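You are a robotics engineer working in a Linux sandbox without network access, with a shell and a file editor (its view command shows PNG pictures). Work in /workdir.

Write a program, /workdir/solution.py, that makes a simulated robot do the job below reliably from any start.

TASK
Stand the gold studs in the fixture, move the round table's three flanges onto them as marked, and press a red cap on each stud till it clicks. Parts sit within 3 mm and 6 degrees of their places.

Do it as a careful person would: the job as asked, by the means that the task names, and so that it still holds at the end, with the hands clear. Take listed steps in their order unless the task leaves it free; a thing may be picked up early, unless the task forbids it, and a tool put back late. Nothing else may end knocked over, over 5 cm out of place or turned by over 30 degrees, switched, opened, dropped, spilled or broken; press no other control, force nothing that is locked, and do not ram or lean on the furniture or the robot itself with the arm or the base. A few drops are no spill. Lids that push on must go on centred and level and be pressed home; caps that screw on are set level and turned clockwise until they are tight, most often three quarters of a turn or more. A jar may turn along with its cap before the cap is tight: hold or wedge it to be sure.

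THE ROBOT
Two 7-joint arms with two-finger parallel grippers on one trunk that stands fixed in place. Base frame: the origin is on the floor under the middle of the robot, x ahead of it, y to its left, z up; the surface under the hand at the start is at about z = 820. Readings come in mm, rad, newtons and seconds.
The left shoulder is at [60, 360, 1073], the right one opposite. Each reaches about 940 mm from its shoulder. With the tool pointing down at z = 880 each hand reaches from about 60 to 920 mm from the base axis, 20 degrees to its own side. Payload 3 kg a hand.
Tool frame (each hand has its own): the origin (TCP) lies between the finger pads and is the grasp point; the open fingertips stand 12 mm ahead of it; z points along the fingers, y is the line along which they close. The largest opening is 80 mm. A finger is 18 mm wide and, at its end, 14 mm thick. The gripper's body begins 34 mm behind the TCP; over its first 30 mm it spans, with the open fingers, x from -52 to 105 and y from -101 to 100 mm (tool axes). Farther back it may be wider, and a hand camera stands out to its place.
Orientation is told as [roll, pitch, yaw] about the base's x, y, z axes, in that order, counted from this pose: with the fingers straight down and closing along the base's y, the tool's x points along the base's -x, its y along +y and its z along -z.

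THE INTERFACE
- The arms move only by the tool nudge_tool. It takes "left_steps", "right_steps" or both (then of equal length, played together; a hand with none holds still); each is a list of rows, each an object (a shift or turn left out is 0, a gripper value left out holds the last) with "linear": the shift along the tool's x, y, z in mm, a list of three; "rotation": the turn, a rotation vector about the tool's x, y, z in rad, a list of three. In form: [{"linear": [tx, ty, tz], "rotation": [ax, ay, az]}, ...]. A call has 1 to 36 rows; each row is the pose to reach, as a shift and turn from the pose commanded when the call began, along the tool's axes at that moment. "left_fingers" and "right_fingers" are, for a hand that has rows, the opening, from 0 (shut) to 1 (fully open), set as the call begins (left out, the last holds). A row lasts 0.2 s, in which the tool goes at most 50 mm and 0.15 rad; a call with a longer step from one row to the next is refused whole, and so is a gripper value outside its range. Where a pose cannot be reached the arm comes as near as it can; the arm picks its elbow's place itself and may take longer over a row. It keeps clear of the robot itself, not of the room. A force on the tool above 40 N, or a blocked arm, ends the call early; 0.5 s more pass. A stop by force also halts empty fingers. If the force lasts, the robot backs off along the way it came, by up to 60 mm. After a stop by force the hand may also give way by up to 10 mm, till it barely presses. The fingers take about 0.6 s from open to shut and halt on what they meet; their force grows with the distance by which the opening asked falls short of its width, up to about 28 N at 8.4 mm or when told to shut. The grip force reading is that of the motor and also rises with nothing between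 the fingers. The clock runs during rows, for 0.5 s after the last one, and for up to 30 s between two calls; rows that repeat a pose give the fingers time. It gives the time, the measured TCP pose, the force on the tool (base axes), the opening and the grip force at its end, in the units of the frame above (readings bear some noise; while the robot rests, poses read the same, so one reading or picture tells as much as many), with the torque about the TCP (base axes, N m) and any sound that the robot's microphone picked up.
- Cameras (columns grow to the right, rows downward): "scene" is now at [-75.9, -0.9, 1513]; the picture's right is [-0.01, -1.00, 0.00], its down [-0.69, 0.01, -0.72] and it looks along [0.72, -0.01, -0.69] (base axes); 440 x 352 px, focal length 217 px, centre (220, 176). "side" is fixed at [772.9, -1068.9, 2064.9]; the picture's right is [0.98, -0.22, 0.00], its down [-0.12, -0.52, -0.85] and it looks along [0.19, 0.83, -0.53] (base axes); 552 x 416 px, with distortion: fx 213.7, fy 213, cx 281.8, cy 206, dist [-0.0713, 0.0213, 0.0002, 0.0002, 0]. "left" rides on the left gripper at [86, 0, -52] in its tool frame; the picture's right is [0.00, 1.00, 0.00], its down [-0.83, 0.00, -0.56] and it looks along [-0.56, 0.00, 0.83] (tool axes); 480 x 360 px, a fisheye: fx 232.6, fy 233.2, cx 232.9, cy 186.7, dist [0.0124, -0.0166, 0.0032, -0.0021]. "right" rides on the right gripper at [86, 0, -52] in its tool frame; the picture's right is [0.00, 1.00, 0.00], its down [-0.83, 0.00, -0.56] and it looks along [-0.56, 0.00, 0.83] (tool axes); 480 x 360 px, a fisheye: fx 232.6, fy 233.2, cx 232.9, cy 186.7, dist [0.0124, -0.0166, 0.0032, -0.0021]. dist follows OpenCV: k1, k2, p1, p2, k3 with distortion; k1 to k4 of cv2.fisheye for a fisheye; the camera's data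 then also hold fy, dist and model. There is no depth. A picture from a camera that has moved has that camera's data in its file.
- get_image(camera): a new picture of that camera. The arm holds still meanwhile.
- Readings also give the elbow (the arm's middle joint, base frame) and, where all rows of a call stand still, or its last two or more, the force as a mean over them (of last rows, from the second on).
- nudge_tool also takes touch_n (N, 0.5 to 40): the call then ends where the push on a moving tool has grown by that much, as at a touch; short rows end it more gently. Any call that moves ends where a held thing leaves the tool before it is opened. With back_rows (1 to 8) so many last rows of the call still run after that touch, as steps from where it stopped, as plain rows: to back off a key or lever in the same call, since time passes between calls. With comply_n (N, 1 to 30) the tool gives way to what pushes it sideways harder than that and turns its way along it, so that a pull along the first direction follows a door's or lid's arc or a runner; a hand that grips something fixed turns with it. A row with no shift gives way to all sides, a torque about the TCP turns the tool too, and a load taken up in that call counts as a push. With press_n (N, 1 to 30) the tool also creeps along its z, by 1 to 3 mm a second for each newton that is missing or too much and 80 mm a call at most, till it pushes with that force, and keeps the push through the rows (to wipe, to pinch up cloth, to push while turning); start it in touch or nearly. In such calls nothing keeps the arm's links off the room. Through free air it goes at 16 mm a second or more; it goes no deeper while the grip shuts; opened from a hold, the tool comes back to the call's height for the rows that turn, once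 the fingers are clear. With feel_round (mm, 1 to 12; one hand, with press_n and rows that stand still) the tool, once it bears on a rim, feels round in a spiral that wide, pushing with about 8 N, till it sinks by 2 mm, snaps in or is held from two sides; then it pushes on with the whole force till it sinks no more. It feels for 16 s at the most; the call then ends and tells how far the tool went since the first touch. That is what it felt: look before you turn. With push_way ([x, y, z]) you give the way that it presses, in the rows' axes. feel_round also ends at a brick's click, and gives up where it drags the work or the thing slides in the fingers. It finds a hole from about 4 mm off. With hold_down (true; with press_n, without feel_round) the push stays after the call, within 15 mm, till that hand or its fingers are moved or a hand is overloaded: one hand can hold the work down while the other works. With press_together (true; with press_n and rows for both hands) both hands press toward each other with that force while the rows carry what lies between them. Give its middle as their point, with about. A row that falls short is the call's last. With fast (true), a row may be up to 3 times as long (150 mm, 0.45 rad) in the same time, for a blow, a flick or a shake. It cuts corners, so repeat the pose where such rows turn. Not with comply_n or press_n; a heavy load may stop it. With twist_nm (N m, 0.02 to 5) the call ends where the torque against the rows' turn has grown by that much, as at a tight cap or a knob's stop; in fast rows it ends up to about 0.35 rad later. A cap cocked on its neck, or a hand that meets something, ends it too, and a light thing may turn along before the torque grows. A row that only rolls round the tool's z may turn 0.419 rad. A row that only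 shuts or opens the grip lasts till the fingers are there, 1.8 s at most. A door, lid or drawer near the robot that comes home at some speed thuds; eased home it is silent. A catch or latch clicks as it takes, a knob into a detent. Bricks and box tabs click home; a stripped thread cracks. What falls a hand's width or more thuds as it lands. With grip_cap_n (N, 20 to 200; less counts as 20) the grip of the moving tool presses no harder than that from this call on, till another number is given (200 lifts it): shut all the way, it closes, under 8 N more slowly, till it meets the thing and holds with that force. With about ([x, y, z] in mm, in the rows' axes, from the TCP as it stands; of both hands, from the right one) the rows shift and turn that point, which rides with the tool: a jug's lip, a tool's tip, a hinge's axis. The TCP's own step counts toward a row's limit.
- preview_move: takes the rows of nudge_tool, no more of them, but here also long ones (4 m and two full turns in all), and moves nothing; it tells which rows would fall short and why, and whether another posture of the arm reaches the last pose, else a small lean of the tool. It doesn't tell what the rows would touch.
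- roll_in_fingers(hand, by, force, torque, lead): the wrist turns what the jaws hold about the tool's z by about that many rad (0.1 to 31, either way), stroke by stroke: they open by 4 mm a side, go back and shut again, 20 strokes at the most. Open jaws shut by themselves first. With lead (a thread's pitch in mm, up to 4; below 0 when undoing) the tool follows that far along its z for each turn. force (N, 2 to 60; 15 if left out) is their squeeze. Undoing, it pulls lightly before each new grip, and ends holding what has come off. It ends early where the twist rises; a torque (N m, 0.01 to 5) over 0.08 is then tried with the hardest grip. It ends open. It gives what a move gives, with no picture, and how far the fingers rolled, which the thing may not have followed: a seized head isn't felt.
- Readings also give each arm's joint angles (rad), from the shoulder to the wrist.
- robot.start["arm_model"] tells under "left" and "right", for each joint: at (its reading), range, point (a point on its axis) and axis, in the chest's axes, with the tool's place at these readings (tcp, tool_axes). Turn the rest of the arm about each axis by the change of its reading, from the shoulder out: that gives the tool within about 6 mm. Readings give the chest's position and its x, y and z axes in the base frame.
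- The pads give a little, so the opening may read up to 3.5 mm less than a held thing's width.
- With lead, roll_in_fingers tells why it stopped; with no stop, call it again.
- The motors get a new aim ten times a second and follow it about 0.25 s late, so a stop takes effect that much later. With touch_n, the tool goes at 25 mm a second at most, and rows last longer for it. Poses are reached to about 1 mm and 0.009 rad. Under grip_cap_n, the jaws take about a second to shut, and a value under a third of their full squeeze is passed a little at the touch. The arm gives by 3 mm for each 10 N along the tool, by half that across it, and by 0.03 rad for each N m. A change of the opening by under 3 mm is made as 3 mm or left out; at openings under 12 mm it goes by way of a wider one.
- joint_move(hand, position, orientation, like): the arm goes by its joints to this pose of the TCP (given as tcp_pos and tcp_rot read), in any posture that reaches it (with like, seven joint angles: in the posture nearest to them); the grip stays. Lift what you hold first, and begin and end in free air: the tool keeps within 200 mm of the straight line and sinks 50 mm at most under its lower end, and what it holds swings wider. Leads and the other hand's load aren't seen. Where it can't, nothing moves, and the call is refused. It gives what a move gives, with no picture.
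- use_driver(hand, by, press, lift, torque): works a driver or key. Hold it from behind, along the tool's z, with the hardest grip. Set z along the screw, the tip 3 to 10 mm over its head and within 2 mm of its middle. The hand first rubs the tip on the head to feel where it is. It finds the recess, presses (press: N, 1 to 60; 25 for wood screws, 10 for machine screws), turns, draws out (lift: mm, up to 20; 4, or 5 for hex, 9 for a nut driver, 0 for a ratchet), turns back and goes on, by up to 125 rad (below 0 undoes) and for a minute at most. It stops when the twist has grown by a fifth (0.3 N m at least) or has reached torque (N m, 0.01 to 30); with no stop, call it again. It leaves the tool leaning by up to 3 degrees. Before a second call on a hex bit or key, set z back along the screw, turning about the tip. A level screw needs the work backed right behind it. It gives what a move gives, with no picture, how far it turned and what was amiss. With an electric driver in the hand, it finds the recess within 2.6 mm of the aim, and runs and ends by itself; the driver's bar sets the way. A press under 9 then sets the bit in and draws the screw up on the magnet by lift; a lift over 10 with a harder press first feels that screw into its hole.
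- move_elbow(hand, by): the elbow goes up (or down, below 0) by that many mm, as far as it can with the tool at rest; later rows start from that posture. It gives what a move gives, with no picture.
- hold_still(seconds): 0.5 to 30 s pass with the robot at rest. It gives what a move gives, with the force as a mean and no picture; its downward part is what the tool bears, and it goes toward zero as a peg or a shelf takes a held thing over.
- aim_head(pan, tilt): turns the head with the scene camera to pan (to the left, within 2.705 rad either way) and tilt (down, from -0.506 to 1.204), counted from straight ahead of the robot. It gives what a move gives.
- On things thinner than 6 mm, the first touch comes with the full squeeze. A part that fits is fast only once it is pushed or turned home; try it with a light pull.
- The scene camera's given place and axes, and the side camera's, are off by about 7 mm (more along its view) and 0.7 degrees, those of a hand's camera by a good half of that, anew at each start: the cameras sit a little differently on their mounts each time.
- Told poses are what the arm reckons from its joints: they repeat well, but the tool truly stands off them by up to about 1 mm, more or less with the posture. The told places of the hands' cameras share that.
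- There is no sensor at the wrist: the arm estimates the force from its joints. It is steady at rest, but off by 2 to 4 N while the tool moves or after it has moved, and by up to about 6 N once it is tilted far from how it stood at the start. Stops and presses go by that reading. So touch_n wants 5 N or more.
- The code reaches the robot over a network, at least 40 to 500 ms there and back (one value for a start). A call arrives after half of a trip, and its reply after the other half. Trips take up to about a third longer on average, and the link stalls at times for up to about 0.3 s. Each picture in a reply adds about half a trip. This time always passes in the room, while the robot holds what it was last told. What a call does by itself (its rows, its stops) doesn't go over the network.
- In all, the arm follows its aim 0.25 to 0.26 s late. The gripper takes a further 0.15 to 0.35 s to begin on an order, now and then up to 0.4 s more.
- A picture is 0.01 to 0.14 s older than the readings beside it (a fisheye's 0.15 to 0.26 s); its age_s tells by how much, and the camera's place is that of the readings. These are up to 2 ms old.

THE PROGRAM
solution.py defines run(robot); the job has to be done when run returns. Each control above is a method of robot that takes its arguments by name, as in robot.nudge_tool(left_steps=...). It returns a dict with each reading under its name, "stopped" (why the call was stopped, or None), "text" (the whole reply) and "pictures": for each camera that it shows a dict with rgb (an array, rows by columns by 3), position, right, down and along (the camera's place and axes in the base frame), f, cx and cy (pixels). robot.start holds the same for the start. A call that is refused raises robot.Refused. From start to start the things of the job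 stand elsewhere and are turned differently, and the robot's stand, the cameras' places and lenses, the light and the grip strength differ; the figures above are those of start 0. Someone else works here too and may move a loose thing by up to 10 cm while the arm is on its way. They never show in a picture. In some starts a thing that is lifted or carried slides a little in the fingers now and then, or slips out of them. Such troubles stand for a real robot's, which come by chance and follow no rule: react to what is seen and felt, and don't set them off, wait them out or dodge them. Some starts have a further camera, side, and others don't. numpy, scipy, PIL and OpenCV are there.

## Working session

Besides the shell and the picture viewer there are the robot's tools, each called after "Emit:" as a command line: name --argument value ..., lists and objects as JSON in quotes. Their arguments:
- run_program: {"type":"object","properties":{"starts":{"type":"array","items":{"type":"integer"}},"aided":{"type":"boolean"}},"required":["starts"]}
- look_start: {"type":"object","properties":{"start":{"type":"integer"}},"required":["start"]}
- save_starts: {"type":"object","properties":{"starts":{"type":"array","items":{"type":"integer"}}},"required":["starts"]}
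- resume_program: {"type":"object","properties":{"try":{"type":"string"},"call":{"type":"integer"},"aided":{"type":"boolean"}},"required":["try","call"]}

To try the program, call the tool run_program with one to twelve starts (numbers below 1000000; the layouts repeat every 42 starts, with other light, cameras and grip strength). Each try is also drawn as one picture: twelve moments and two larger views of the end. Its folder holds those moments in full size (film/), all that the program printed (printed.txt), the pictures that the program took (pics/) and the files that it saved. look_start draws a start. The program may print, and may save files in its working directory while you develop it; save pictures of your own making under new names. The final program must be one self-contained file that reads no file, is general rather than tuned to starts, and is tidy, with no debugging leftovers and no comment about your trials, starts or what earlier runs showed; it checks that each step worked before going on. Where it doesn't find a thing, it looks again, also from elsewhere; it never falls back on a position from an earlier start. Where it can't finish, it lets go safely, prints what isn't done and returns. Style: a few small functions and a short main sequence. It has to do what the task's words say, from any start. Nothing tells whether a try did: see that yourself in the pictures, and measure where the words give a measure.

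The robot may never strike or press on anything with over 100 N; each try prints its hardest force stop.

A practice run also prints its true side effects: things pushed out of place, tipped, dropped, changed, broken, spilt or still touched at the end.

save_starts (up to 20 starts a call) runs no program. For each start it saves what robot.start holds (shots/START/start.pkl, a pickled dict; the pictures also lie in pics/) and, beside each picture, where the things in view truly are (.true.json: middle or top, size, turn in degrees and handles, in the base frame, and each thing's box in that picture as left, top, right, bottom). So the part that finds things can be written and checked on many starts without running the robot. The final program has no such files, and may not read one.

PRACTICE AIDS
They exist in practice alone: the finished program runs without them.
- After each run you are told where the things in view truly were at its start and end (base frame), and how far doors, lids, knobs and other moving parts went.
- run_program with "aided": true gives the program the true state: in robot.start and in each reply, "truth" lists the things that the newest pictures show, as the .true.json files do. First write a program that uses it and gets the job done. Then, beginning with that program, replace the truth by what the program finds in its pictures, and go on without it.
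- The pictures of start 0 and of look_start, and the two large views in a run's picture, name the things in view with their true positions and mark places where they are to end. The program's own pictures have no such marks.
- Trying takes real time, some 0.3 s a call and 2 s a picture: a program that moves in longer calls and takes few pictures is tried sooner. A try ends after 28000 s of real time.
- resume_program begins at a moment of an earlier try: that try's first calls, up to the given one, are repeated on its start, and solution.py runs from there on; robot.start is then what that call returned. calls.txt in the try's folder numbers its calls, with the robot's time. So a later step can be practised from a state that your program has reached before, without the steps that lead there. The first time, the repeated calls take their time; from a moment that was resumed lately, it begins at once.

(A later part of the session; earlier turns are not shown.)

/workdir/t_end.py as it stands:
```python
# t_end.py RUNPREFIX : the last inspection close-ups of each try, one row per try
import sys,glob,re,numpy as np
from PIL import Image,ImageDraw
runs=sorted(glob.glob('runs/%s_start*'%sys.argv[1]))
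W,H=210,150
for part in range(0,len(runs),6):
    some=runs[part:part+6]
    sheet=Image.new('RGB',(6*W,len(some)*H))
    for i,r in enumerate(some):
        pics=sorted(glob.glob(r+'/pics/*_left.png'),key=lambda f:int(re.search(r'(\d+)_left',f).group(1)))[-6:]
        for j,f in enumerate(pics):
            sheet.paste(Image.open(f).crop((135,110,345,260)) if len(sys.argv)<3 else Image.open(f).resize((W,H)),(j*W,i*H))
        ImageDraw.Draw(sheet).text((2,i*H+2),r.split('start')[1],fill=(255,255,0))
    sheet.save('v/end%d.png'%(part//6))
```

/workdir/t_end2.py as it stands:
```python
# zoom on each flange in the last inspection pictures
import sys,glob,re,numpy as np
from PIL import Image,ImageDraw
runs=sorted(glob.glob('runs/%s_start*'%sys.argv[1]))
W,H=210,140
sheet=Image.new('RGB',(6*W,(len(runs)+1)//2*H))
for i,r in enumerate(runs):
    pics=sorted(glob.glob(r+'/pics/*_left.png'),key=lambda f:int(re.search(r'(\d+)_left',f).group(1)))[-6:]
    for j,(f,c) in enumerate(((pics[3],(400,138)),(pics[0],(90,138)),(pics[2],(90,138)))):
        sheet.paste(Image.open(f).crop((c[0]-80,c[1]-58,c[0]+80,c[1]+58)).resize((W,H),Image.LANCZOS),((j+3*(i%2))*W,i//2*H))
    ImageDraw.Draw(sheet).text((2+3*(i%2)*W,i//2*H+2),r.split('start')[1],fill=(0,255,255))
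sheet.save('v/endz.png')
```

Emit:
run_program --starts '[394541,488776,319902,573326,739425,801799,707695,323614,737268,176080,590425,459094]'

```text
start 394541: the program ran to its end; ended at 1635 s after 807 calls; force stops 0; side effects: none; picture: runs/044_start394541/film.png
truly, at the start (base frame, mm): gold stud middle [536.0, -190.0, 838.0], turned -157.0 degrees; gold stud middle [600.0, -265.0, 838.0], turned -133.0 degrees; gold stud middle [497.0, 36.0, 838.0], turned -31.0 degrees; gold stud middle [603.0, -4.0, 838.0], turned -93.0 degrees; gold stud middle [588.0, -102.0, 838.0], turned 23.0 degrees; gold stud middle [487.0, -223.0, 838.0], turned 33.0 degrees; brass flange middle [798.0, 234.0, 894.0], turned 137.0 degrees; copper flange middle [776.0, 419.0, 894.0], turned 171.0 degrees; blue flange middle [624.0, 300.0, 894.0], turned -40.0 degrees; red thread cap middle [491.0, -125.0, 835.0], turned -118.0 degrees; red thread cap middle [509.0, 0.0, 831.0], turned 145.0 degrees; red thread cap middle [614.0, -220.0, 827.0], turned -42.0 degrees; red thread cap middle [647.0, 211.0, 827.0], turned 127.0 degrees; red thread cap middle [503.0, 85.0, 827.0], turned 61.0 degrees; red thread cap middle [521.0, -266.0, 827.0], turned 64.0 degrees; gauge plunger middle [853.0, -265.0, 1027.0], slid to 0.0 (shut 0.0, open 70.0)
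truly, at the end (base frame, mm): gold stud middle [525.0, 396.0, 851.0], turned -158.0 degrees; gold stud middle [526.0, 271.0, 851.0], turned -124.0 degrees; gold stud middle [526.0, 179.0, 851.0], turned 12.0 degrees; gold stud middle [525.0, 429.0, 851.0], turned -62.0 degrees; gold stud middle [526.0, 304.0, 851.0], turned 39.0 degrees; brass flange middle [525.0, 475.0, 839.0], turned -90.0 degrees; copper flange middle [525.0, 351.0, 839.0], turned 90.0 degrees; blue flange middle [525.0, 226.0, 839.0], turned -90.0 degrees; red thread cap middle [525.0, 396.0, 860.0], turned 179.0 degrees; red thread cap middle [526.0, 304.0, 860.0], turned 135.0 degrees; red thread cap middle [525.0, 429.0, 860.0], turned -30.0 degrees; red thread cap middle [526.0, 179.0, 860.0], turned 104.0 degrees; red thread cap middle [526.0, 271.0, 860.0], turned 60.0 degrees; bare studded flange middle [585.0, -614.0, 837.0], turned -98.0 degrees; zinc-plated flange middle [584.0, 666.0, 839.0], turned 168.0 degrees; blackened flange middle [584.0, 666.0, 833.0], turned 78.0 degrees
truly, parts that move: gauge plunger slides from 0 (shut) to 70 (open) mm: 0 at the start, 0 to 0 on the way, 0 at the end; round table power switch turns from 0 (shut) to 90 (open) degrees: 0 at the start, 0 to 0 on the way, 0 at the end; small round table turns from 0 (shut) to 360 (open) degrees: -0 at the start, -0 to -0 on the way, 0 at the end; round table index button slides from 0 (shut) to 4 (open) mm: -0 at the start, -0 to -0 on the way, -0 at the end; upper bench drawer slides from 0 (shut) to 360 (open) mm: 0 at the start, 0 to 0 on the way, 0 at the end; first press button slides from 0 (shut) to 4 (open) mm: -0 at the start, -0 to -0 on the way, -0 at the end; scale pan slides from 0 (shut)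 to 8 (open) mm: -0 at the start, -0 to -0 on the way, -0 at the end; arbor press ram slides from 0 (shut) to 42 (open) mm: 0 at the start, 0 to 0 on the way, 0 at the end
Setback: a cap is not where it was
Done.

start 488776: the program ran to its end; ended at 1336 s after 858 calls; force stops 0; side effects: none; picture: runs/044_start488776/film.png
truly, at the start (base frame, mm): gold stud middle [641.0, 199.0, 838.0], turned -149.0 degrees; gold stud middle [554.0, 53.0, 838.0], turned -89.0 degrees; gold stud middle [569.0, -18.0, 838.0], turned 159.0 degrees; gold stud middle [725.0, -18.0, 838.0], turned -16.0 degrees; gold stud middle [619.0, -308.0, 838.0], turned 19.0 degrees; gold stud middle [687.0, -236.0, 838.0], turned -16.0 degrees; brass flange middle [795.0, 160.0, 894.0], turned -83.0 degrees; copper flange middle [827.0, 361.0, 893.0], turned -78.0 degrees; blue flange middle [674.0, 243.0, 894.0], turned -110.0 degrees; red thread cap middle [520.0, -109.0, 827.0], turned 130.0 degrees; red thread cap middle [639.0, -264.0, 827.0], turned -67.0 degrees; red thread cap middle [561.0, -308.0, 827.0], turned -155.0 degrees; red thread cap middle [567.0, -245.0, 827.0], turned -149.0 degrees; red thread cap middle [540.0, -30.0, 827.0], turned -7.0 degrees; stud middle [699.0, -139.0, 841.0], turned 88.0 degrees; stud middle [711.0, -125.0, 840.0], turned -87.0 degrees
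truly, at the end (base frame, mm): gold stud middle [575.0, 253.0, 851.0], turned -30.0 degrees; gold stud middle [575.0, 345.0, 851.0], turned 161.0 degrees; gold stud middle [575.0, 379.0, 851.0], turned 45.0 degrees; brass flange middle [575.0, 425.0, 839.0], turned -90.0 degrees; copper flange middle [574.0, 300.0, 839.0], turned -90.0 degrees; blue flange middle [575.0, 175.0, 839.0], turned -90.0 degrees; red thread cap middle [575.0, 128.0, 860.0], turned -166.0 degrees; red thread cap middle [575.0, 253.0, 860.0], turned -106.0 degrees; red thread cap middle [575.0, 345.0, 860.0], turned -47.0 degrees; red thread cap middle [575.0, 379.0, 860.0], turned 75.0 degrees; red thread cap middle [575.0, 221.0, 860.0], turned 15.0 degrees; zinc-plated flange middle [668.0, 631.0, 839.0], turned -178.0 degrees; bare studded flange middle [635.0, -665.0, 837.0], turned -98.0 degrees; blackened flange middle [668.0, 631.0, 833.0], turned 92.0 degrees; green tray middle [668.0, 631.0, 840.0], turned -88.0 degrees; steel flange middle [668.0, 631.0, 827.0], turned -87.0 degrees
truly, parts that move: round table power switch turns from 0 (shut) to 90 (open) degrees: 0 at the start, 0 to 0 on the way, 0 at the end; small round table turns from 0 (shut) to 360 (open) degrees: 0 at the start, 0 to 0 on the way, -0 at the end; round table index button slides from 0 (shut) to 4 (open) mm: -0 at the start, -0 to -0 on the way, -0 at the end; scale power button slides from 0 (shut) to 4 (open) mm: -0 at the start, -0 to -0 on the way, -0 at the end; upper bench drawer slides from 0 (shut) to 360 (open) mm: 0 at the start, 0 to 0 on the way, 0 at the end; lower bench drawer slides from 0 (shut) to 360 (open) mm: 0 at the start, 0 to 0 on the way, 0 at the end; scale tare button slides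 from 0 (shut) to 4 (open) mm: -0 at the start, -0 to -0 on the way, -0 at the end; scale pan slides from 0 (shut) to 8 (open) mm: -0 at the start, -0 to -0 on the way, -0 at the end
Done.

start 319902: the program ran to its end; ended at 2463 s after 1283 calls; force stops 0; side effects: none; picture: runs/044_start319902/film.png
truly, at the start (base frame, mm): gold stud middle [708.0, 64.0, 842.0], turned 176.0 degrees; gold stud middle [740.0, -233.0, 838.0], turned -160.0 degrees; gold stud middle [800.0, 12.0, 838.0], turned -178.0 degrees; gold stud middle [805.0, 69.0, 838.0], turned -117.0 degrees; gold stud middle [802.0, -361.0, 838.0], turned 40.0 degrees; gold stud middle [681.0, -439.0, 838.0], turned 89.0 degrees; brass flange middle [903.0, 26.0, 893.0], turned 75.0 degrees; copper flange middle [951.0, 244.0, 894.0], turned -110.0 degrees; blue flange middle [787.0, 125.0, 891.0], turned -90.0 degrees; red thread cap middle [722.0, -406.0, 827.0], turned -11.0 degrees; red thread cap middle [637.0, -172.0, 827.0], turned -94.0 degrees; red thread cap middle [693.0, -269.0, 835.0], turned -122.0 degrees; red thread cap middle [629.0, -324.0, 827.0], turned -171.0 degrees; red thread cap middle [795.0, -438.0, 827.0], turned 26.0 degrees; red thread cap middle [717.0, -479.0, 827.0], turned 130.0 degrees; round table index button middle [731.0, -159.0, 865.0], slid to -0.0 (shut 0.0, open 4.0)
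truly, at the end (base frame, mm): gold stud middle [675.0, 228.0, 851.0], turned -163.0 degrees; gold stud middle [675.0, 195.0, 851.0], turned 20.0 degrees; brass flange middle [675.0, 275.0, 839.0], turned 90.0 degrees; copper flange middle [675.0, 150.0, 839.0], turned -89.0 degrees; blue flange middle [676.0, 25.0, 839.0], turned -89.0 degrees; red thread cap middle [675.0, 195.0, 860.0], turned 15.0 degrees; red thread cap middle [676.0, -22.0, 860.0], turned -136.0 degrees; red thread cap middle [676.0, 71.0, 860.0], turned 107.0 degrees; red thread cap middle [675.0, 103.0, 860.0], turned 105.0 degrees; red thread cap middle [675.0, 228.0, 860.0], turned -46.0 degrees; red thread cap middle [675.0, 320.0, 860.0], turned 16.0 degrees
truly, parts that move: round table index button slides from 0 (shut) to 4 (open) mm: -0 at the start, -0 to -0 on the way, -0 at the end; round table power switch turns from 0 (shut) to 90 (open) degrees: 0 at the start, 0 to 0 on the way, 0 at the end; small round table turns from 0 (shut) to 360 (open) degrees: -0 at the start, -0 to -0 on the way, 0 at the end; upper bench drawer slides from 0 (shut) to 360 (open) mm: 0 at the start, 0 to 0 on the way, 0 at the end; scale power button slides from 0 (shut) to 4 (open) mm: -0 at the start, -0 to -0 on the way, -0 at the end; gauge plunger slides from 0 (shut) to 70 (open) mm: 0 at the start, 0 to 0 on the way, 0 at the end; lower bench drawer slides from 0 (shut) to 360 (open) mm: 0 at the start, 0 to 0 on the way, 0 at the end; scale tare button slides from 0 (shut) to 4 (open) mm: -0 at the start, -0 to -0 on the way, -0 at the end
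Setback: the hand met something on its way to a stud
Setback: a copper is not where it was
Setback: a copper has slipped out
Setback: a copper has slipped out
Done.

start 573326: the program ran to its end; ended at 1892 s after 1112 calls; force stops 0; side effects: none; picture: runs/044_start573326/film.png
truly, at the start (base frame, mm): gold stud middle [725.0, -234.0, 838.0], turned -10.0 degrees; gold stud middle [773.0, 24.0, 838.0], turned 1.0 degrees; gold stud middle [776.0, 125.0, 838.0], turned -154.0 degrees; gold stud middle [619.0, 36.0, 838.0], turned -96.0 degrees; gold stud middle [625.0, -282.0, 838.0], turned 119.0 degrees; gold stud middle [712.0, -179.0, 838.0], turned 76.0 degrees; brass flange middle [865.0, 197.0, 891.0], turned 0.0 degrees; copper flange middle [893.0, 412.0, 893.0], turned -72.0 degrees; blue flange middle [737.0, 325.0, 891.0], turned -90.0 degrees; red thread cap middle [715.0, 259.0, 827.0], turned 98.0 degrees; red thread cap middle [725.0, -5.0, 830.0], turned -5.0 degrees; red thread cap middle [637.0, -13.0, 835.0], turned 24.0 degrees; red thread cap middle [734.0, 186.0, 827.0], turned 12.0 degrees; red thread cap middle [667.0, -268.0, 827.0], turned -156.0 degrees; red thread cap middle [625.0, -116.0, 835.0], turned -50.0 degrees; round table power switch middle [681.0, 102.0, 872.0], turned to 0.0 degrees (shut 0.0, open 90.0)
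truly, at the end (base frame, mm): gold stud middle [625.0, 304.0, 851.0], turned -74.0 degrees; gold stud middle [625.0, 396.0, 851.0], turned -96.0 degrees; gold stud middle [626.0, 271.0, 851.0], turned 166.0 degrees; gold stud middle [625.0, 429.0, 851.0], turned 105.0 degrees; brass flange middle [626.0, 476.0, 839.0], turned 90.0 degrees; copper flange middle [625.0, 350.0, 839.0], turned 89.0 degrees; blue flange middle [625.0, 226.0, 839.0], turned -90.0 degrees; red thread cap middle [625.0, 179.0, 860.0], turned -74.0 degrees; red thread cap middle [625.0, 304.0, 860.0], turned 16.0 degrees; red thread cap middle [625.0, 396.0, 860.0], turned -134.0 degrees; red thread cap middle [626.0, 271.0, 860.0], turned -41.0 degrees; red thread cap middle [625.0, 429.0, 860.0], turned -46.0 degrees; bare studded flange middle [680.0, -610.0, 837.0], turned -95.0 degrees; studded test flange middle [770.0, -500.0, 837.0], turned -87.0 degrees
truly, parts that move: round table power switch turns from 0 (shut) to 90 (open) degrees: 0 at the start, 0 to 0 on the way, 0 at the end; small round table turns from 0 (shut) to 360 (open) degrees: 0 at the start, 0 to 0 on the way, -0 at the end; round table index button slides from 0 (shut) to 4 (open) mm: -0 at the start, -0 to -0 on the way, -0 at the end; scale power button slides from 0 (shut) to 4 (open) mm: -0 at the start, -0 to -0 on the way, -0 at the end; scale pan slides from 0 (shut) to 8 (open) mm: -0 at the start, -0 to -0 on the way, -0 at the end; gauge plunger slides from 0 (shut) to 70 (open) mm: 0 at the start, 0 to 0 on the way, 0 at the end; scale tare button slides from 0 (shut) to 4 (open) mm: -0 at the start, -0 to -0 on the way, -0 at the end; upper bench drawer slides from 0 (shut) to 360 (open) mm: 0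 at the start, 0 to 0 on the way, 0 at the end
Setback: a rake has slipped out
Setback: a rake has slipped out
Setback: a stud has slipped out
Setback: a stud has slipped out
Done.

start 739425: the program ran to its end; ended at 1598 s after 1063 calls; force stops 0; side effects: none; picture: runs/044_start739425/film.png
truly, at the start (base frame, mm): gold stud middle [627.0, -152.0, 838.0], turned 105.0 degrees; gold stud middle [774.0, -23.0, 838.0], turned 175.0 degrees; gold stud middle [682.0, -269.0, 838.0], turned 85.0 degrees; gold stud middle [630.0, -499.0, 838.0], turned 40.0 degrees; gold stud middle [720.0, -357.0, 838.0], turned 93.0 degrees; gold stud middle [625.0, -68.0, 838.0], turned 146.0 degrees; brass flange middle [882.0, 34.0, 893.0], turned -104.0 degrees; copper flange middle [886.0, 273.0, 894.0], turned 175.0 degrees; blue flange middle [737.0, 125.0, 891.0], turned -90.0 degrees; red thread cap middle [593.0, -449.0, 827.0], turned -122.0 degrees; red thread cap middle [650.0, -254.0, 834.0], turned 77.0 degrees; red thread cap middle [673.0, -443.0, 827.0], turned -43.0 degrees; red thread cap middle [654.0, -330.0, 834.0], turned -149.0 degrees; red thread cap middle [590.0, -203.0, 831.0], turned 77.0 degrees; red thread cap middle [578.0, -374.0, 827.0], turned -149.0 degrees; round table power switch middle [681.0, -98.0, 872.0], turned to 0.0 degrees (shut 0.0, open 90.0)
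truly, at the end (base frame, mm): gold stud middle [625.0, 196.0, 851.0], turned 24.0 degrees; gold stud middle [626.0, 229.0, 851.0], turned 123.0 degrees; brass flange middle [626.0, 276.0, 839.0], turned 91.0 degrees; copper flange middle [626.0, 150.0, 839.0], turned -89.0 degrees; blue flange middle [626.0, 25.0, 839.0], turned -90.0 degrees; red thread cap middle [625.0, -21.0, 860.0], turned 135.0 degrees; red thread cap middle [625.0, 103.0, 860.0], turned 135.0 degrees; red thread cap middle [625.0, 322.0, 860.0], turned -46.0 degrees; red thread cap middle [625.0, 196.0, 860.0], turned 165.0 degrees; red thread cap middle [625.0, 71.0, 860.0], turned 27.0 degrees; red thread cap middle [626.0, 229.0, 860.0], turned -104.0 degrees; zinc-plated flange middle [727.0, 491.0, 839.0], turned 174.0 degrees; blackened flange middle [727.0, 491.0, 833.0], turned 84.0 degrees; green tray middle [727.0, 491.0, 840.0], turned -96.0 degrees; steel flange middle [727.0, 491.0, 827.0], turned -95.0 degrees
truly, parts that move: round table power switch turns from 0 (shut) to 90 (open) degrees: 0 at the start, 0 to 0 on the way, 0 at the end; small round table turns from 0 (shut) to 360 (open) degrees: 0 at the start, 0 to 0 on the way, 0 at the end; round table index button slides from 0 (shut) to 4 (open) mm: -0 at the start, -0 to -0 on the way, -0 at the end; scale power button slides from 0 (shut) to 4 (open) mm: -0 at the start, -0 to -0 on the way, -0 at the end; gauge plunger slides from 0 (shut) to 70 (open) mm: 0 at the start, 0 to 0 on the way, 0 at the end; upper bench drawer slides from 0 (shut) to 360 (open) mm: 0 at the start, 0 to 0 on the way, 0 at the end; lower bench drawer slides from 0 (shut) to 360 (open) mm: 0 at the start, 0 to 0 on the way, 0 at the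 end; scale tare button slides from 0 (shut) to 4 (open) mm: -0 at the start, -0 to -0 on the way, -0 at the end
Setback: a brass has slipped out
Setback: a cap is not where it was
Done.

start 801799: the program ran to its end; ended at 1662 s after 993 calls; force stops 0; side effects: none; picture: runs/044_start801799/film.png
truly, at the start (base frame, mm): gold stud middle [489.0, -202.0, 838.0], turned 70.0 degrees; gold stud middle [507.0, 43.0, 827.0], turned -66.0 degrees; gold stud middle [506.0, 104.0, 838.0], turned -15.0 degrees; gold stud middle [633.0, -245.0, 838.0], turned 80.0 degrees; gold stud middle [619.0, -195.0, 838.0], turned -176.0 degrees; gold stud middle [657.0, 256.0, 838.0], turned -76.0 degrees; brass flange middle [824.0, 244.0, 893.0], turned 113.0 degrees; copper flange middle [812.0, 414.0, 894.0], turned -4.0 degrees; blue flange middle [667.0, 368.0, 891.0], turned 78.0 degrees; red thread cap middle [636.0, 191.0, 827.0], turned 173.0 degrees; red thread cap middle [680.0, 13.0, 827.0], turned 109.0 degrees; red thread cap middle [535.0, -278.0, 827.0], turned 75.0 degrees; red thread cap middle [556.0, -230.0, 827.0], turned 47.0 degrees; red thread cap middle [605.0, -4.0, 827.0], turned -14.0 degrees; red thread cap middle [562.0, -67.0, 835.0], turned 118.0 degrees; round table power switch middle [581.0, 102.0, 872.0], turned to 0.0 degrees (shut 0.0, open 90.0)
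truly, at the end (base frame, mm): gold stud middle [525.0, 271.0, 851.0], turned 46.0 degrees; gold stud middle [525.0, 396.0, 851.0], turned 78.0 degrees; gold stud middle [525.0, 429.0, 851.0], turned -142.0 degrees; gold stud middle [525.0, 179.0, 851.0], turned -113.0 degrees; brass flange middle [525.0, 476.0, 839.0], turned 90.0 degrees; copper flange middle [525.0, 351.0, 839.0], turned -89.0 degrees; blue flange middle [525.0, 226.0, 839.0], turned 90.0 degrees; red thread cap middle [525.0, 179.0, 860.0], turned 105.0 degrees; red thread cap middle [525.0, 271.0, 860.0], turned 16.0 degrees; red thread cap middle [525.0, 429.0, 860.0], turned -14.0 degrees; red thread cap middle [525.0, 304.0, 860.0], turned 47.0 degrees; red thread cap middle [525.0, 396.0, 860.0], turned 44.0 degrees; bare studded flange middle [586.0, -614.0, 837.0], turned -99.0 degrees; zinc-plated flange middle [536.0, 687.0, 839.0], turned -174.0 degrees; blackened flange middle [536.0, 687.0, 833.0], turned 96.0 degrees; green tray middle [536.0, 687.0, 840.0], turned -84.0 degrees
truly, parts that move: round table power switch turns from 0 (shut) to 90 (open) degrees: 0 at the start, 0 to 0 on the way, 0 at the end; small round table turns from 0 (shut) to 360 (open) degrees: 0 at the start, 0 to 0 on the way, -0 at the end; round table index button slides from 0 (shut) to 4 (open) mm: -0 at the start, -0 to -0 on the way, -0 at the end; upper bench drawer slides from 0 (shut) to 360 (open) mm: 0 at the start, 0 to 0 on the way, 0 at the end; gauge plunger slides from 0 (shut) to 70 (open) mm: 0 at the start, 0 to 0 on the way, 0 at the end; arbor press ram slides from 0 (shut) to 42 (open) mm: 0 at the start, 0 to 0 on the way, 0 at the end; scale pan slides from 0 (shut) to 8 (open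) mm: -0 at the start, -0 to -0 on the way, -0 at the end; first press button slides from 0 (shut) to 4 (open) mm: -0 at the start, -0 to -0 on the way, -0 at the end
Done.

start 707695: the program ran to its end; ended at 1371 s after 786 calls; force stops 0; side effects: none; picture: runs/044_start707695/film.png
truly, at the start (base frame, mm): gold stud middle [638.0, 124.0, 842.0], turned -6.0 degrees; gold stud middle [775.0, -352.0, 838.0], turned 168.0 degrees; gold stud middle [836.0, -49.0, 827.0], turned 90.0 degrees; gold stud middle [751.0, -119.0, 827.0], turned -180.0 degrees; gold stud middle [791.0, -270.0, 838.0], turned 82.0 degrees; gold stud middle [778.0, 68.0, 838.0], turned -89.0 degrees; brass flange middle [938.0, 77.0, 894.0], turned 171.0 degrees; copper flange middle [915.0, 353.0, 891.0], turned 180.0 degrees; blue flange middle [830.0, 203.0, 894.0], turned -145.0 degrees; red thread cap middle [740.0, -292.0, 827.0], turned 121.0 degrees; red thread cap middle [633.0, -297.0, 827.0], turned 131.0 degrees; red thread cap middle [692.0, -142.0, 835.0], turned 121.0 degrees; red thread cap middle [634.0, -63.0, 827.0], turned 81.0 degrees; red thread cap middle [629.0, -8.0, 827.0], turned -106.0 degrees; red thread cap middle [682.0, -371.0, 827.0], turned -19.0 degrees; small round table middle [915.0, 225.0, 882.0], turned to -0.0 degrees (shut 0.0, open 360.0)
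truly, at the end (base frame, mm): gold stud middle [675.0, 296.0, 851.0], turned -101.0 degrees; gold stud middle [676.0, 329.0, 851.0], turned 139.0 degrees; brass flange middle [676.0, 376.0, 839.0], turned 91.0 degrees; copper flange middle [676.0, 251.0, 839.0], turned -89.0 degrees; blue flange middle [675.0, 125.0, 839.0], turned 90.0 degrees; red thread cap middle [675.0, 296.0, 860.0], turned 75.0 degrees; red thread cap middle [676.0, 329.0, 860.0], turned 44.0 degrees; red thread cap middle [676.0, 204.0, 860.0], turned 164.0 degrees; red thread cap middle [675.0, 171.0, 860.0], turned -46.0 degrees; red thread cap middle [675.0, 78.0, 860.0], turned -167.0 degrees; red thread cap middle [676.0, 421.0, 860.0], turned 93.0 degrees
truly, parts that move: small round table turns from 0 (shut) to 360 (open) degrees: -0 at the start, -0 to -0 on the way, -0 at the end; round table index button slides from 0 (shut) to 4 (open) mm: -0 at the start, -0 to -0 on the way, -0 at the end; round table power switch turns from 0 (shut) to 90 (open) degrees: 0 at the start, 0 to 0 on the way, 0 at the end; upper bench drawer slides from 0 (shut) to 360 (open) mm: 0 at the start, 0 to 0 on the way, 0 at the end; lower bench drawer slides from 0 (shut) to 360 (open) mm: 0 at the start, 0 to 0 on the way, 0 at the end; scale power button slides from 0 (shut) to 4 (open) mm: -0 at the start, -0 to -0 on the way, -0 at the end; gauge plunger slides from 0 (shut) to 70 (open) mm: 0 at the start, 0 to 0 on the way, 0 at the end; scale tare button slides from 0 (shut) to 4 (open) mm: -0 at the start, -0 to -0 on the way, -0 at the end
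Done.

start 323614: the program ran to its end; ended at 1520 s after 986 calls; force stops 0; side effects: none; picture: runs/044_start323614/film.png
truly, at the start (base frame, mm): gold stud middle [721.0, 301.0, 838.0], turned -166.0 degrees; gold stud middle [683.0, -209.0, 838.0], turned -162.0 degrees; gold stud middle [754.0, -157.0, 838.0], turned -26.0 degrees; gold stud middle [587.0, 91.0, 838.0], turned 113.0 degrees; gold stud middle [587.0, -226.0, 838.0], turned 147.0 degrees; gold stud middle [684.0, -54.0, 838.0], turned -125.0 degrees; brass flange middle [936.0, 196.0, 893.0], turned -128.0 degrees; copper flange middle [931.0, 412.0, 894.0], turned 138.0 degrees; blue flange middle [778.0, 258.0, 893.0], turned -114.0 degrees; red thread cap middle [706.0, -164.0, 827.0], turned -55.0 degrees; red thread cap middle [699.0, 195.0, 827.0], turned -174.0 degrees; red thread cap middle [743.0, -294.0, 827.0], turned -15.0 degrees; red thread cap middle [736.0, -227.0, 827.0], turned -76.0 degrees; red thread cap middle [691.0, -283.0, 827.0], turned -57.0 degrees; stud middle [749.0, -89.0, 841.0], turned 88.0 degrees; stud middle [761.0, -75.0, 840.0], turned -87.0 degrees
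truly, at the end (base frame, mm): gold stud middle [625.0, 179.0, 851.0], turned -46.0 degrees; gold stud middle [625.0, 395.0, 851.0], turned 137.0 degrees; gold stud middle [625.0, 304.0, 851.0], turned -65.0 degrees; gold stud middle [625.0, 271.0, 851.0], turned 172.0 degrees; gold stud middle [625.0, 428.0, 851.0], turned 176.0 degrees; brass flange middle [626.0, 475.0, 839.0], turned -90.0 degrees; copper flange middle [625.0, 349.0, 839.0], turned -90.0 degrees; blue flange middle [625.0, 226.0, 839.0], turned 90.0 degrees; red thread cap middle [625.0, 304.0, 860.0], turned 45.0 degrees; red thread cap middle [625.0, 271.0, 860.0], turned 163.0 degrees; red thread cap middle [625.0, 428.0, 860.0], turned 104.0 degrees; red thread cap middle [625.0, 395.0, 860.0], turned -105.0 degrees; red thread cap middle [625.0, 179.0, 860.0], turned -69.0 degrees; bare studded flange middle [684.0, -614.0, 837.0], turned -99.0 degrees; zinc-plated flange middle [709.0, 685.0, 839.0], turned 179.0 degrees; blackened flange middle [709.0, 685.0, 833.0], turned 89.0 degrees
truly, parts that move: round table power switch turns from 0 (shut) to 90 (open) degrees: 0 at the start, 0 to 0 on the way, 0 at the end; round table index button slides from 0 (shut) to 4 (open) mm: -0 at the start, -0 to -0 on the way, -0 at the end; small round table turns from 0 (shut) to 360 (open) degrees: -0 at the start, -0 to -0 on the way, 0 at the end; upper bench drawer slides from 0 (shut) to 360 (open) mm: 0 at the start, 0 to 0 on the way, 0 at the end; scale tare button slides from 0 (shut) to 4 (open) mm: -0 at the start, -0 to -0 on the way, -0 at the end; lower bench drawer slides from 0 (shut) to 360 (open) mm: 0 at the start, 0 to 0 on the way, 0 at the end; scale pan slides from 0 (shut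) to 8 (open) mm: -0 at the start, -0 to -0 on the way, -0 at the end; first press button slides from 0 (shut) to 4 (open) mm: -0 at the start, -0 to -0 on the way, -0 at the end
Setback: a stud has slipped out
Done.

start 737268: the program ran to its end; ended at 1637 s after 1063 calls; force stops 0; side effects: none; picture: runs/044_start737268/film.png
truly, at the start (base frame, mm): gold stud middle [634.0, 267.0, 827.0], turned 91.0 degrees; gold stud middle [651.0, 218.0, 838.0], turned -99.0 degrees; gold stud middle [547.0, 35.0, 838.0], turned -56.0 degrees; gold stud middle [574.0, -15.0, 838.0], turned 151.0 degrees; gold stud middle [655.0, -261.0, 838.0], turned -24.0 degrees; gold stud middle [725.0, 21.0, 838.0], turned 55.0 degrees; brass flange middle [748.0, 196.0, 893.0], turned 13.0 degrees; copper flange middle [831.0, 358.0, 894.0], turned 16.0 degrees; blue flange middle [684.0, 345.0, 894.0], turned 73.0 degrees; red thread cap middle [672.0, -205.0, 827.0], turned 176.0 degrees; red thread cap middle [603.0, 107.0, 831.0], turned -93.0 degrees; red thread cap middle [713.0, -65.0, 827.0], turned 29.0 degrees; red thread cap middle [703.0, -210.0, 827.0], turned -155.0 degrees; red thread cap middle [726.0, 90.0, 827.0], turned 67.0 degrees; red thread cap middle [550.0, -325.0, 827.0], turned 144.0 degrees; round table index button middle [631.0, -9.0, 865.0], slid to -0.0 (shut 0.0, open 4.0)
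truly, at the end (base frame, mm): gold stud middle [576.0, 221.0, 851.0], turned 48.0 degrees; gold stud middle [575.0, 129.0, 851.0], turned -135.0 degrees; gold stud middle [575.0, 346.0, 851.0], turned -55.0 degrees; gold stud middle [576.0, 379.0, 851.0], turned -179.0 degrees; gold stud middle [575.0, 253.0, 851.0], turned -76.0 degrees; brass flange middle [575.0, 426.0, 839.0], turned -89.0 degrees; copper flange middle [575.0, 300.0, 839.0], turned 90.0 degrees; blue flange middle [575.0, 175.0, 839.0], turned 90.0 degrees; red thread cap middle [575.0, 129.0, 860.0], turned 120.0 degrees; red thread cap middle [575.0, 253.0, 860.0], turned 44.0 degrees; red thread cap middle [576.0, 379.0, 860.0], turned 14.0 degrees; red thread cap middle [575.0, 346.0, 860.0], turned 133.0 degrees; red thread cap middle [576.0, 221.0, 860.0], turned -16.0 degrees; zinc-plated flange middle [633.0, 619.0, 839.0], turned 167.0 degrees; blackened flange middle [633.0, 619.0, 833.0], turned 77.0 degrees; green tray middle [633.0, 619.0, 840.0], turned -103.0 degrees
truly, parts that move: round table index button slides from 0 (shut) to 4 (open) mm: -0 at the start, -0 to -0 on the way, -0 at the end; round table power switch turns from 0 (shut) to 90 (open) degrees: 0 at the start, 0 to 0 on the way, 0 at the end; small round table turns from 0 (shut) to 360 (open) degrees: 0 at the start, 0 to 0 on the way, 0 at the end; upper bench drawer slides from 0 (shut) to 360 (open) mm: 0 at the start, 0 to 0 on the way, 0 at the end; lower bench drawer slides from 0 (shut) to 360 (open) mm: 0 at the start, 0 to 0 on the way, 0 at the end; gauge plunger slides from 0 (shut) to 70 (open) mm: 0 at the start, 0 to 0 on the way, 0 at the end; scale pan slides from 0 (shut) to 8 (open) mm: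 -0 at the start, -0 to -0 on the way, -0 at the end; arbor press ram slides from 0 (shut) to 42 (open) mm: 0 at the start, 0 to 0 on the way, 0 at the end
Setback: a cap is not where it was
Setback: a copper has slipped out
Setback: a cap has slipped out
Setback: a cap has slipped out
Done.

start 176080: the program ran to its end; ended at 1540 s after 979 calls; force stops 0; side effects: none; picture: runs/044_start176080/film.png
truly, at the start (base frame, mm): gold stud middle [581.0, -8.0, 838.0], turned -24.0 degrees; gold stud middle [652.0, -154.0, 843.0], turned -90.0 degrees; gold stud middle [695.0, -275.0, 838.0], turned 80.0 degrees; gold stud middle [736.0, 148.0, 838.0], turned -164.0 degrees; gold stud middle [672.0, -363.0, 838.0], turned -106.0 degrees; gold stud middle [769.0, -55.0, 838.0], turned -153.0 degrees; brass flange middle [785.0, 90.0, 893.0], turned -35.0 degrees; copper flange middle [853.0, 309.0, 893.0], turned -63.0 degrees; blue flange middle [737.0, 225.0, 891.0], turned -90.0 degrees; red thread cap middle [645.0, -321.0, 827.0], turned -160.0 degrees; red thread cap middle [537.0, 110.0, 827.0], turned 156.0 degrees; red thread cap middle [590.0, -316.0, 827.0], turned 62.0 degrees; red thread cap middle [694.0, -174.0, 827.0], turned 51.0 degrees; red thread cap middle [730.0, -356.0, 827.0], turned -76.0 degrees; small round table middle [865.0, 225.0, 882.0], turned to 0.0 degrees (shut 0.0, open 360.0); round table power switch middle [681.0, 2.0, 872.0], turned to 0.0 degrees (shut 0.0, open 90.0)
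truly, at the end (base frame, mm): gold stud middle [626.0, 204.0, 851.0], turned 37.0 degrees; gold stud middle [626.0, 296.0, 851.0], turned 18.0 degrees; gold stud middle [625.0, 79.0, 851.0], turned 159.0 degrees; gold stud middle [626.0, 329.0, 851.0], turned -136.0 degrees; gold stud middle [626.0, 171.0, 851.0], turned -95.0 degrees; brass flange middle [625.0, 376.0, 839.0], turned -90.0 degrees; copper flange middle [625.0, 251.0, 839.0], turned -90.0 degrees; blue flange middle [625.0, 125.0, 839.0], turned -90.0 degrees; red thread cap middle [626.0, 204.0, 860.0], turned 59.0 degrees; red thread cap middle [625.0, 79.0, 860.0], turned -136.0 degrees; red thread cap middle [626.0, 329.0, 860.0], turned 165.0 degrees; red thread cap middle [626.0, 171.0, 860.0], turned 31.0 degrees; red thread cap middle [626.0, 296.0, 860.0], turned -171.0 degrees; zinc-plated flange middle [690.0, 592.0, 839.0], turned 179.0 degrees; blackened flange middle [690.0, 592.0, 833.0], turned 89.0 degrees; green tray middle [690.0, 592.0, 840.0], turned -91.0 degrees
truly, parts that move: small round table turns from 0 (shut) to 360 (open) degrees: 0 at the start, 0 to 0 on the way, -0 at the end; round table power switch turns from 0 (shut) to 90 (open) degrees: 0 at the start, 0 to 0 on the way, 0 at the end; round table index button slides from 0 (shut) to 4 (open) mm: -0 at the start, -0 to -0 on the way, -0 at the end; scale power button slides from 0 (shut) to 4 (open) mm: -0 at the start, -0 to -0 on the way, -0 at the end; upper bench drawer slides from 0 (shut) to 360 (open) mm: 0 at the start, 0 to 0 on the way, 0 at the end; gauge plunger slides from 0 (shut) to 70 (open) mm: 0 at the start, 0 to 0 on the way, 0 at the end; scale tare button slides from 0 (shut) to 4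 (open) mm: -0 at the start, -0 to -0 on the way, -0 at the end; lower bench drawer slides from 0 (shut) to 360 (open) mm: 0 at the start, 0 to 0 on the way, 0 at the end
Setback: a rake has slipped out
Setback: a rake has slipped out
Done.

start 590425: the program ran to its end; ended at 1550 s after 904 calls; force stops 0; side effects: none; picture: runs/044_start590425/film.png
truly, at the start (base frame, mm): gold stud middle [700.0, 1.0, 827.0], turned -58.0 degrees; gold stud middle [591.0, 124.0, 838.0], turned 0.0 degrees; gold stud middle [614.0, -211.0, 838.0], turned 84.0 degrees; gold stud middle [760.0, 203.0, 838.0], turned 156.0 degrees; gold stud middle [723.0, -260.0, 838.0], turned -163.0 degrees; gold stud middle [591.0, -264.0, 838.0], turned -125.0 degrees; brass flange middle [926.0, 230.0, 894.0], turned 50.0 degrees; copper flange middle [886.0, 447.0, 894.0], turned 81.0 degrees; blue flange middle [749.0, 371.0, 894.0], turned -100.0 degrees; red thread cap middle [780.0, 127.0, 827.0], turned 37.0 degrees; red thread cap middle [691.0, -85.0, 827.0], turned 14.0 degrees; red thread cap middle [740.0, -217.0, 827.0], turned -65.0 degrees; red thread cap middle [634.0, -39.0, 835.0], turned 85.0 degrees; red thread cap middle [715.0, 211.0, 827.0], turned -72.0 degrees; red thread cap middle [615.0, 52.0, 827.0], turned 61.0 degrees; round table index button middle [681.0, 41.0, 865.0], slid to -0.0 (shut 0.0, open 4.0)
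truly, at the end (base frame, mm): gold stud middle [625.0, 304.0, 851.0], turned -166.0 degrees; gold stud middle [625.0, 271.0, 851.0], turned 70.0 degrees; gold stud middle [626.0, 179.0, 851.0], turned -157.0 degrees; gold stud middle [625.0, 396.0, 851.0], turned 136.0 degrees; gold stud middle [625.0, 429.0, 851.0], turned -127.0 degrees; brass flange middle [625.0, 476.0, 839.0], turned -90.0 degrees; copper flange middle [625.0, 350.0, 839.0], turned 90.0 degrees; blue flange middle [625.0, 226.0, 839.0], turned -90.0 degrees; red thread cap middle [626.0, 179.0, 860.0], turned -15.0 degrees; red thread cap middle [625.0, 429.0, 860.0], turned -75.0 degrees; red thread cap middle [625.0, 396.0, 860.0], turned 0.0 degrees; red thread cap middle [625.0, 271.0, 860.0], turned -52.0 degrees; red thread cap middle [625.0, 304.0, 860.0], turned -3.0 degrees; bare studded flange middle [686.0, -615.0, 837.0], turned -97.0 degrees; studded test flange middle [770.0, -500.0, 837.0], turned -87.0 degrees
truly, parts that move: round table index button slides from 0 (shut) to 4 (open) mm: -0 at the start, -0 to -0 on the way, -0 at the end; round table power switch turns from 0 (shut) to 90 (open) degrees: 0 at the start, 0 to 0.7 on the way, -0 at the end; small round table turns from 0 (shut) to 360 (open) degrees: 0 at the start, 0 to 0 on the way, -0 at the end; upper bench drawer slides from 0 (shut) to 360 (open) mm: 0 at the start, 0 to 0 on the way, 0 at the end; gauge plunger slides from 0 (shut) to 70 (open) mm: 0 at the start, 0 to 0 on the way, 0 at the end; arbor press ram slides from 0 (shut) to 42 (open) mm: 0 at the start, 0 to 0 on the way, 0 at the end; scale tare button slides from 0 (shut) to 4 (open) mm: -0 at the start, -0 to -0 on the way, -0 at the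 end; lower bench drawer slides from 0 (shut) to 360 (open) mm: 0 at the start, 0 to 0 on the way, 0 at the end
Done.

start 459094: the program ran to its end; ended at 1594 s after 962 calls; force stops 0; side effects: none; picture: runs/044_start459094/film.png
truly, at the start (base frame, mm): gold stud middle [544.0, 19.0, 838.0], turned 158.0 degrees; gold stud middle [442.0, 116.0, 842.0], turned 52.0 degrees; gold stud middle [552.0, -378.0, 838.0], turned -72.0 degrees; gold stud middle [443.0, -80.0, 838.0], turned 115.0 degrees; gold stud middle [625.0, -147.0, 838.0], turned 102.0 degrees; gold stud middle [433.0, -406.0, 838.0], turned 33.0 degrees; brass flange middle [767.0, 63.0, 894.0], turned 70.0 degrees; copper flange middle [752.0, 282.0, 891.0], turned 157.0 degrees; blue flange middle [614.0, 166.0, 894.0], turned 103.0 degrees; red thread cap middle [487.0, -147.0, 828.0], turned 80.0 degrees; red thread cap middle [582.0, -340.0, 827.0], turned -20.0 degrees; red thread cap middle [530.0, -244.0, 827.0], turned -6.0 degrees; red thread cap middle [446.0, -17.0, 827.0], turned 87.0 degrees; red thread cap middle [454.0, -364.0, 827.0], turned 169.0 degrees; red thread cap middle [488.0, -420.0, 827.0], turned 91.0 degrees; small round table middle [715.0, 175.0, 882.0], turned to -0.0 degrees (shut 0.0, open 360.0)
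truly, at the end (base frame, mm): gold stud middle [476.0, 29.0, 851.0], turned 166.0 degrees; gold stud middle [475.0, 121.0, 851.0], turned -68.0 degrees; gold stud middle [475.0, 245.0, 851.0], turned -76.0 degrees; gold stud middle [475.0, 153.0, 851.0], turned 167.0 degrees; gold stud middle [476.0, 279.0, 851.0], turned 105.0 degrees; brass flange middle [475.0, 325.0, 839.0], turned 90.0 degrees; copper flange middle [475.0, 199.0, 839.0], turned 90.0 degrees; blue flange middle [475.0, 75.0, 839.0], turned 90.0 degrees; red thread cap middle [475.0, 153.0, 860.0], turned -75.0 degrees; red thread cap middle [475.0, 245.0, 860.0], turned 13.0 degrees; red thread cap middle [476.0, 29.0, 860.0], turned 15.0 degrees; red thread cap middle [475.0, 121.0, 860.0], turned 57.0 degrees; red thread cap middle [476.0, 279.0, 860.0], turned 45.0 degrees; zinc-plated flange middle [529.0, 526.0, 839.0], turned 168.0 degrees; blackened flange middle [529.0, 526.0, 833.0], turned 78.0 degrees; green tray middle [529.0, 526.0, 840.0], turned -102.0 degrees
truly, parts that move: small round table turns from 0 (shut) to 360 (open) degrees: -0 at the start, -0 to -0 on the way, -0 at the end; round table power switch turns from 0 (shut) to 90 (open) degrees: 0 at the start, 0 to 0 on the way, 0 at the end; round table index button slides from 0 (shut) to 4 (open) mm: -0 at the start, -0 to -0 on the way, -0 at the end; scale pan slides from 0 (shut) to 8 (open) mm: -0 at the start, -0 to -0 on the way, -0 at the end; scale power button slides from 0 (shut) to 4 (open) mm: -0 at the start, -0 to -0 on the way, -0 at the end
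Setback: a copper has slipped out
Setback: a cap does not go over its stud; it may be upside down
Done.
```

```bash
cd /workdir && OPENBLAS_NUM_THREADS=1 python t_end.py 044 full; OPENBLAS_NUM_THREADS=1 python t_end2.py 044; ls -la v/end*.png; python -m py_compile solution.py && wc solution.py
```

```text
-rw-r--r-- 1 agent agent 1779424 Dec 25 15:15 v/end0.png
-rw-r--r-- 1 agent agent 1695577 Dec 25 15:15 v/end1.png
-rw-r--r-- 1 agent agent 1533469 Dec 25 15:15 v/endz.png
 1833 12235 94540 solution.py
```

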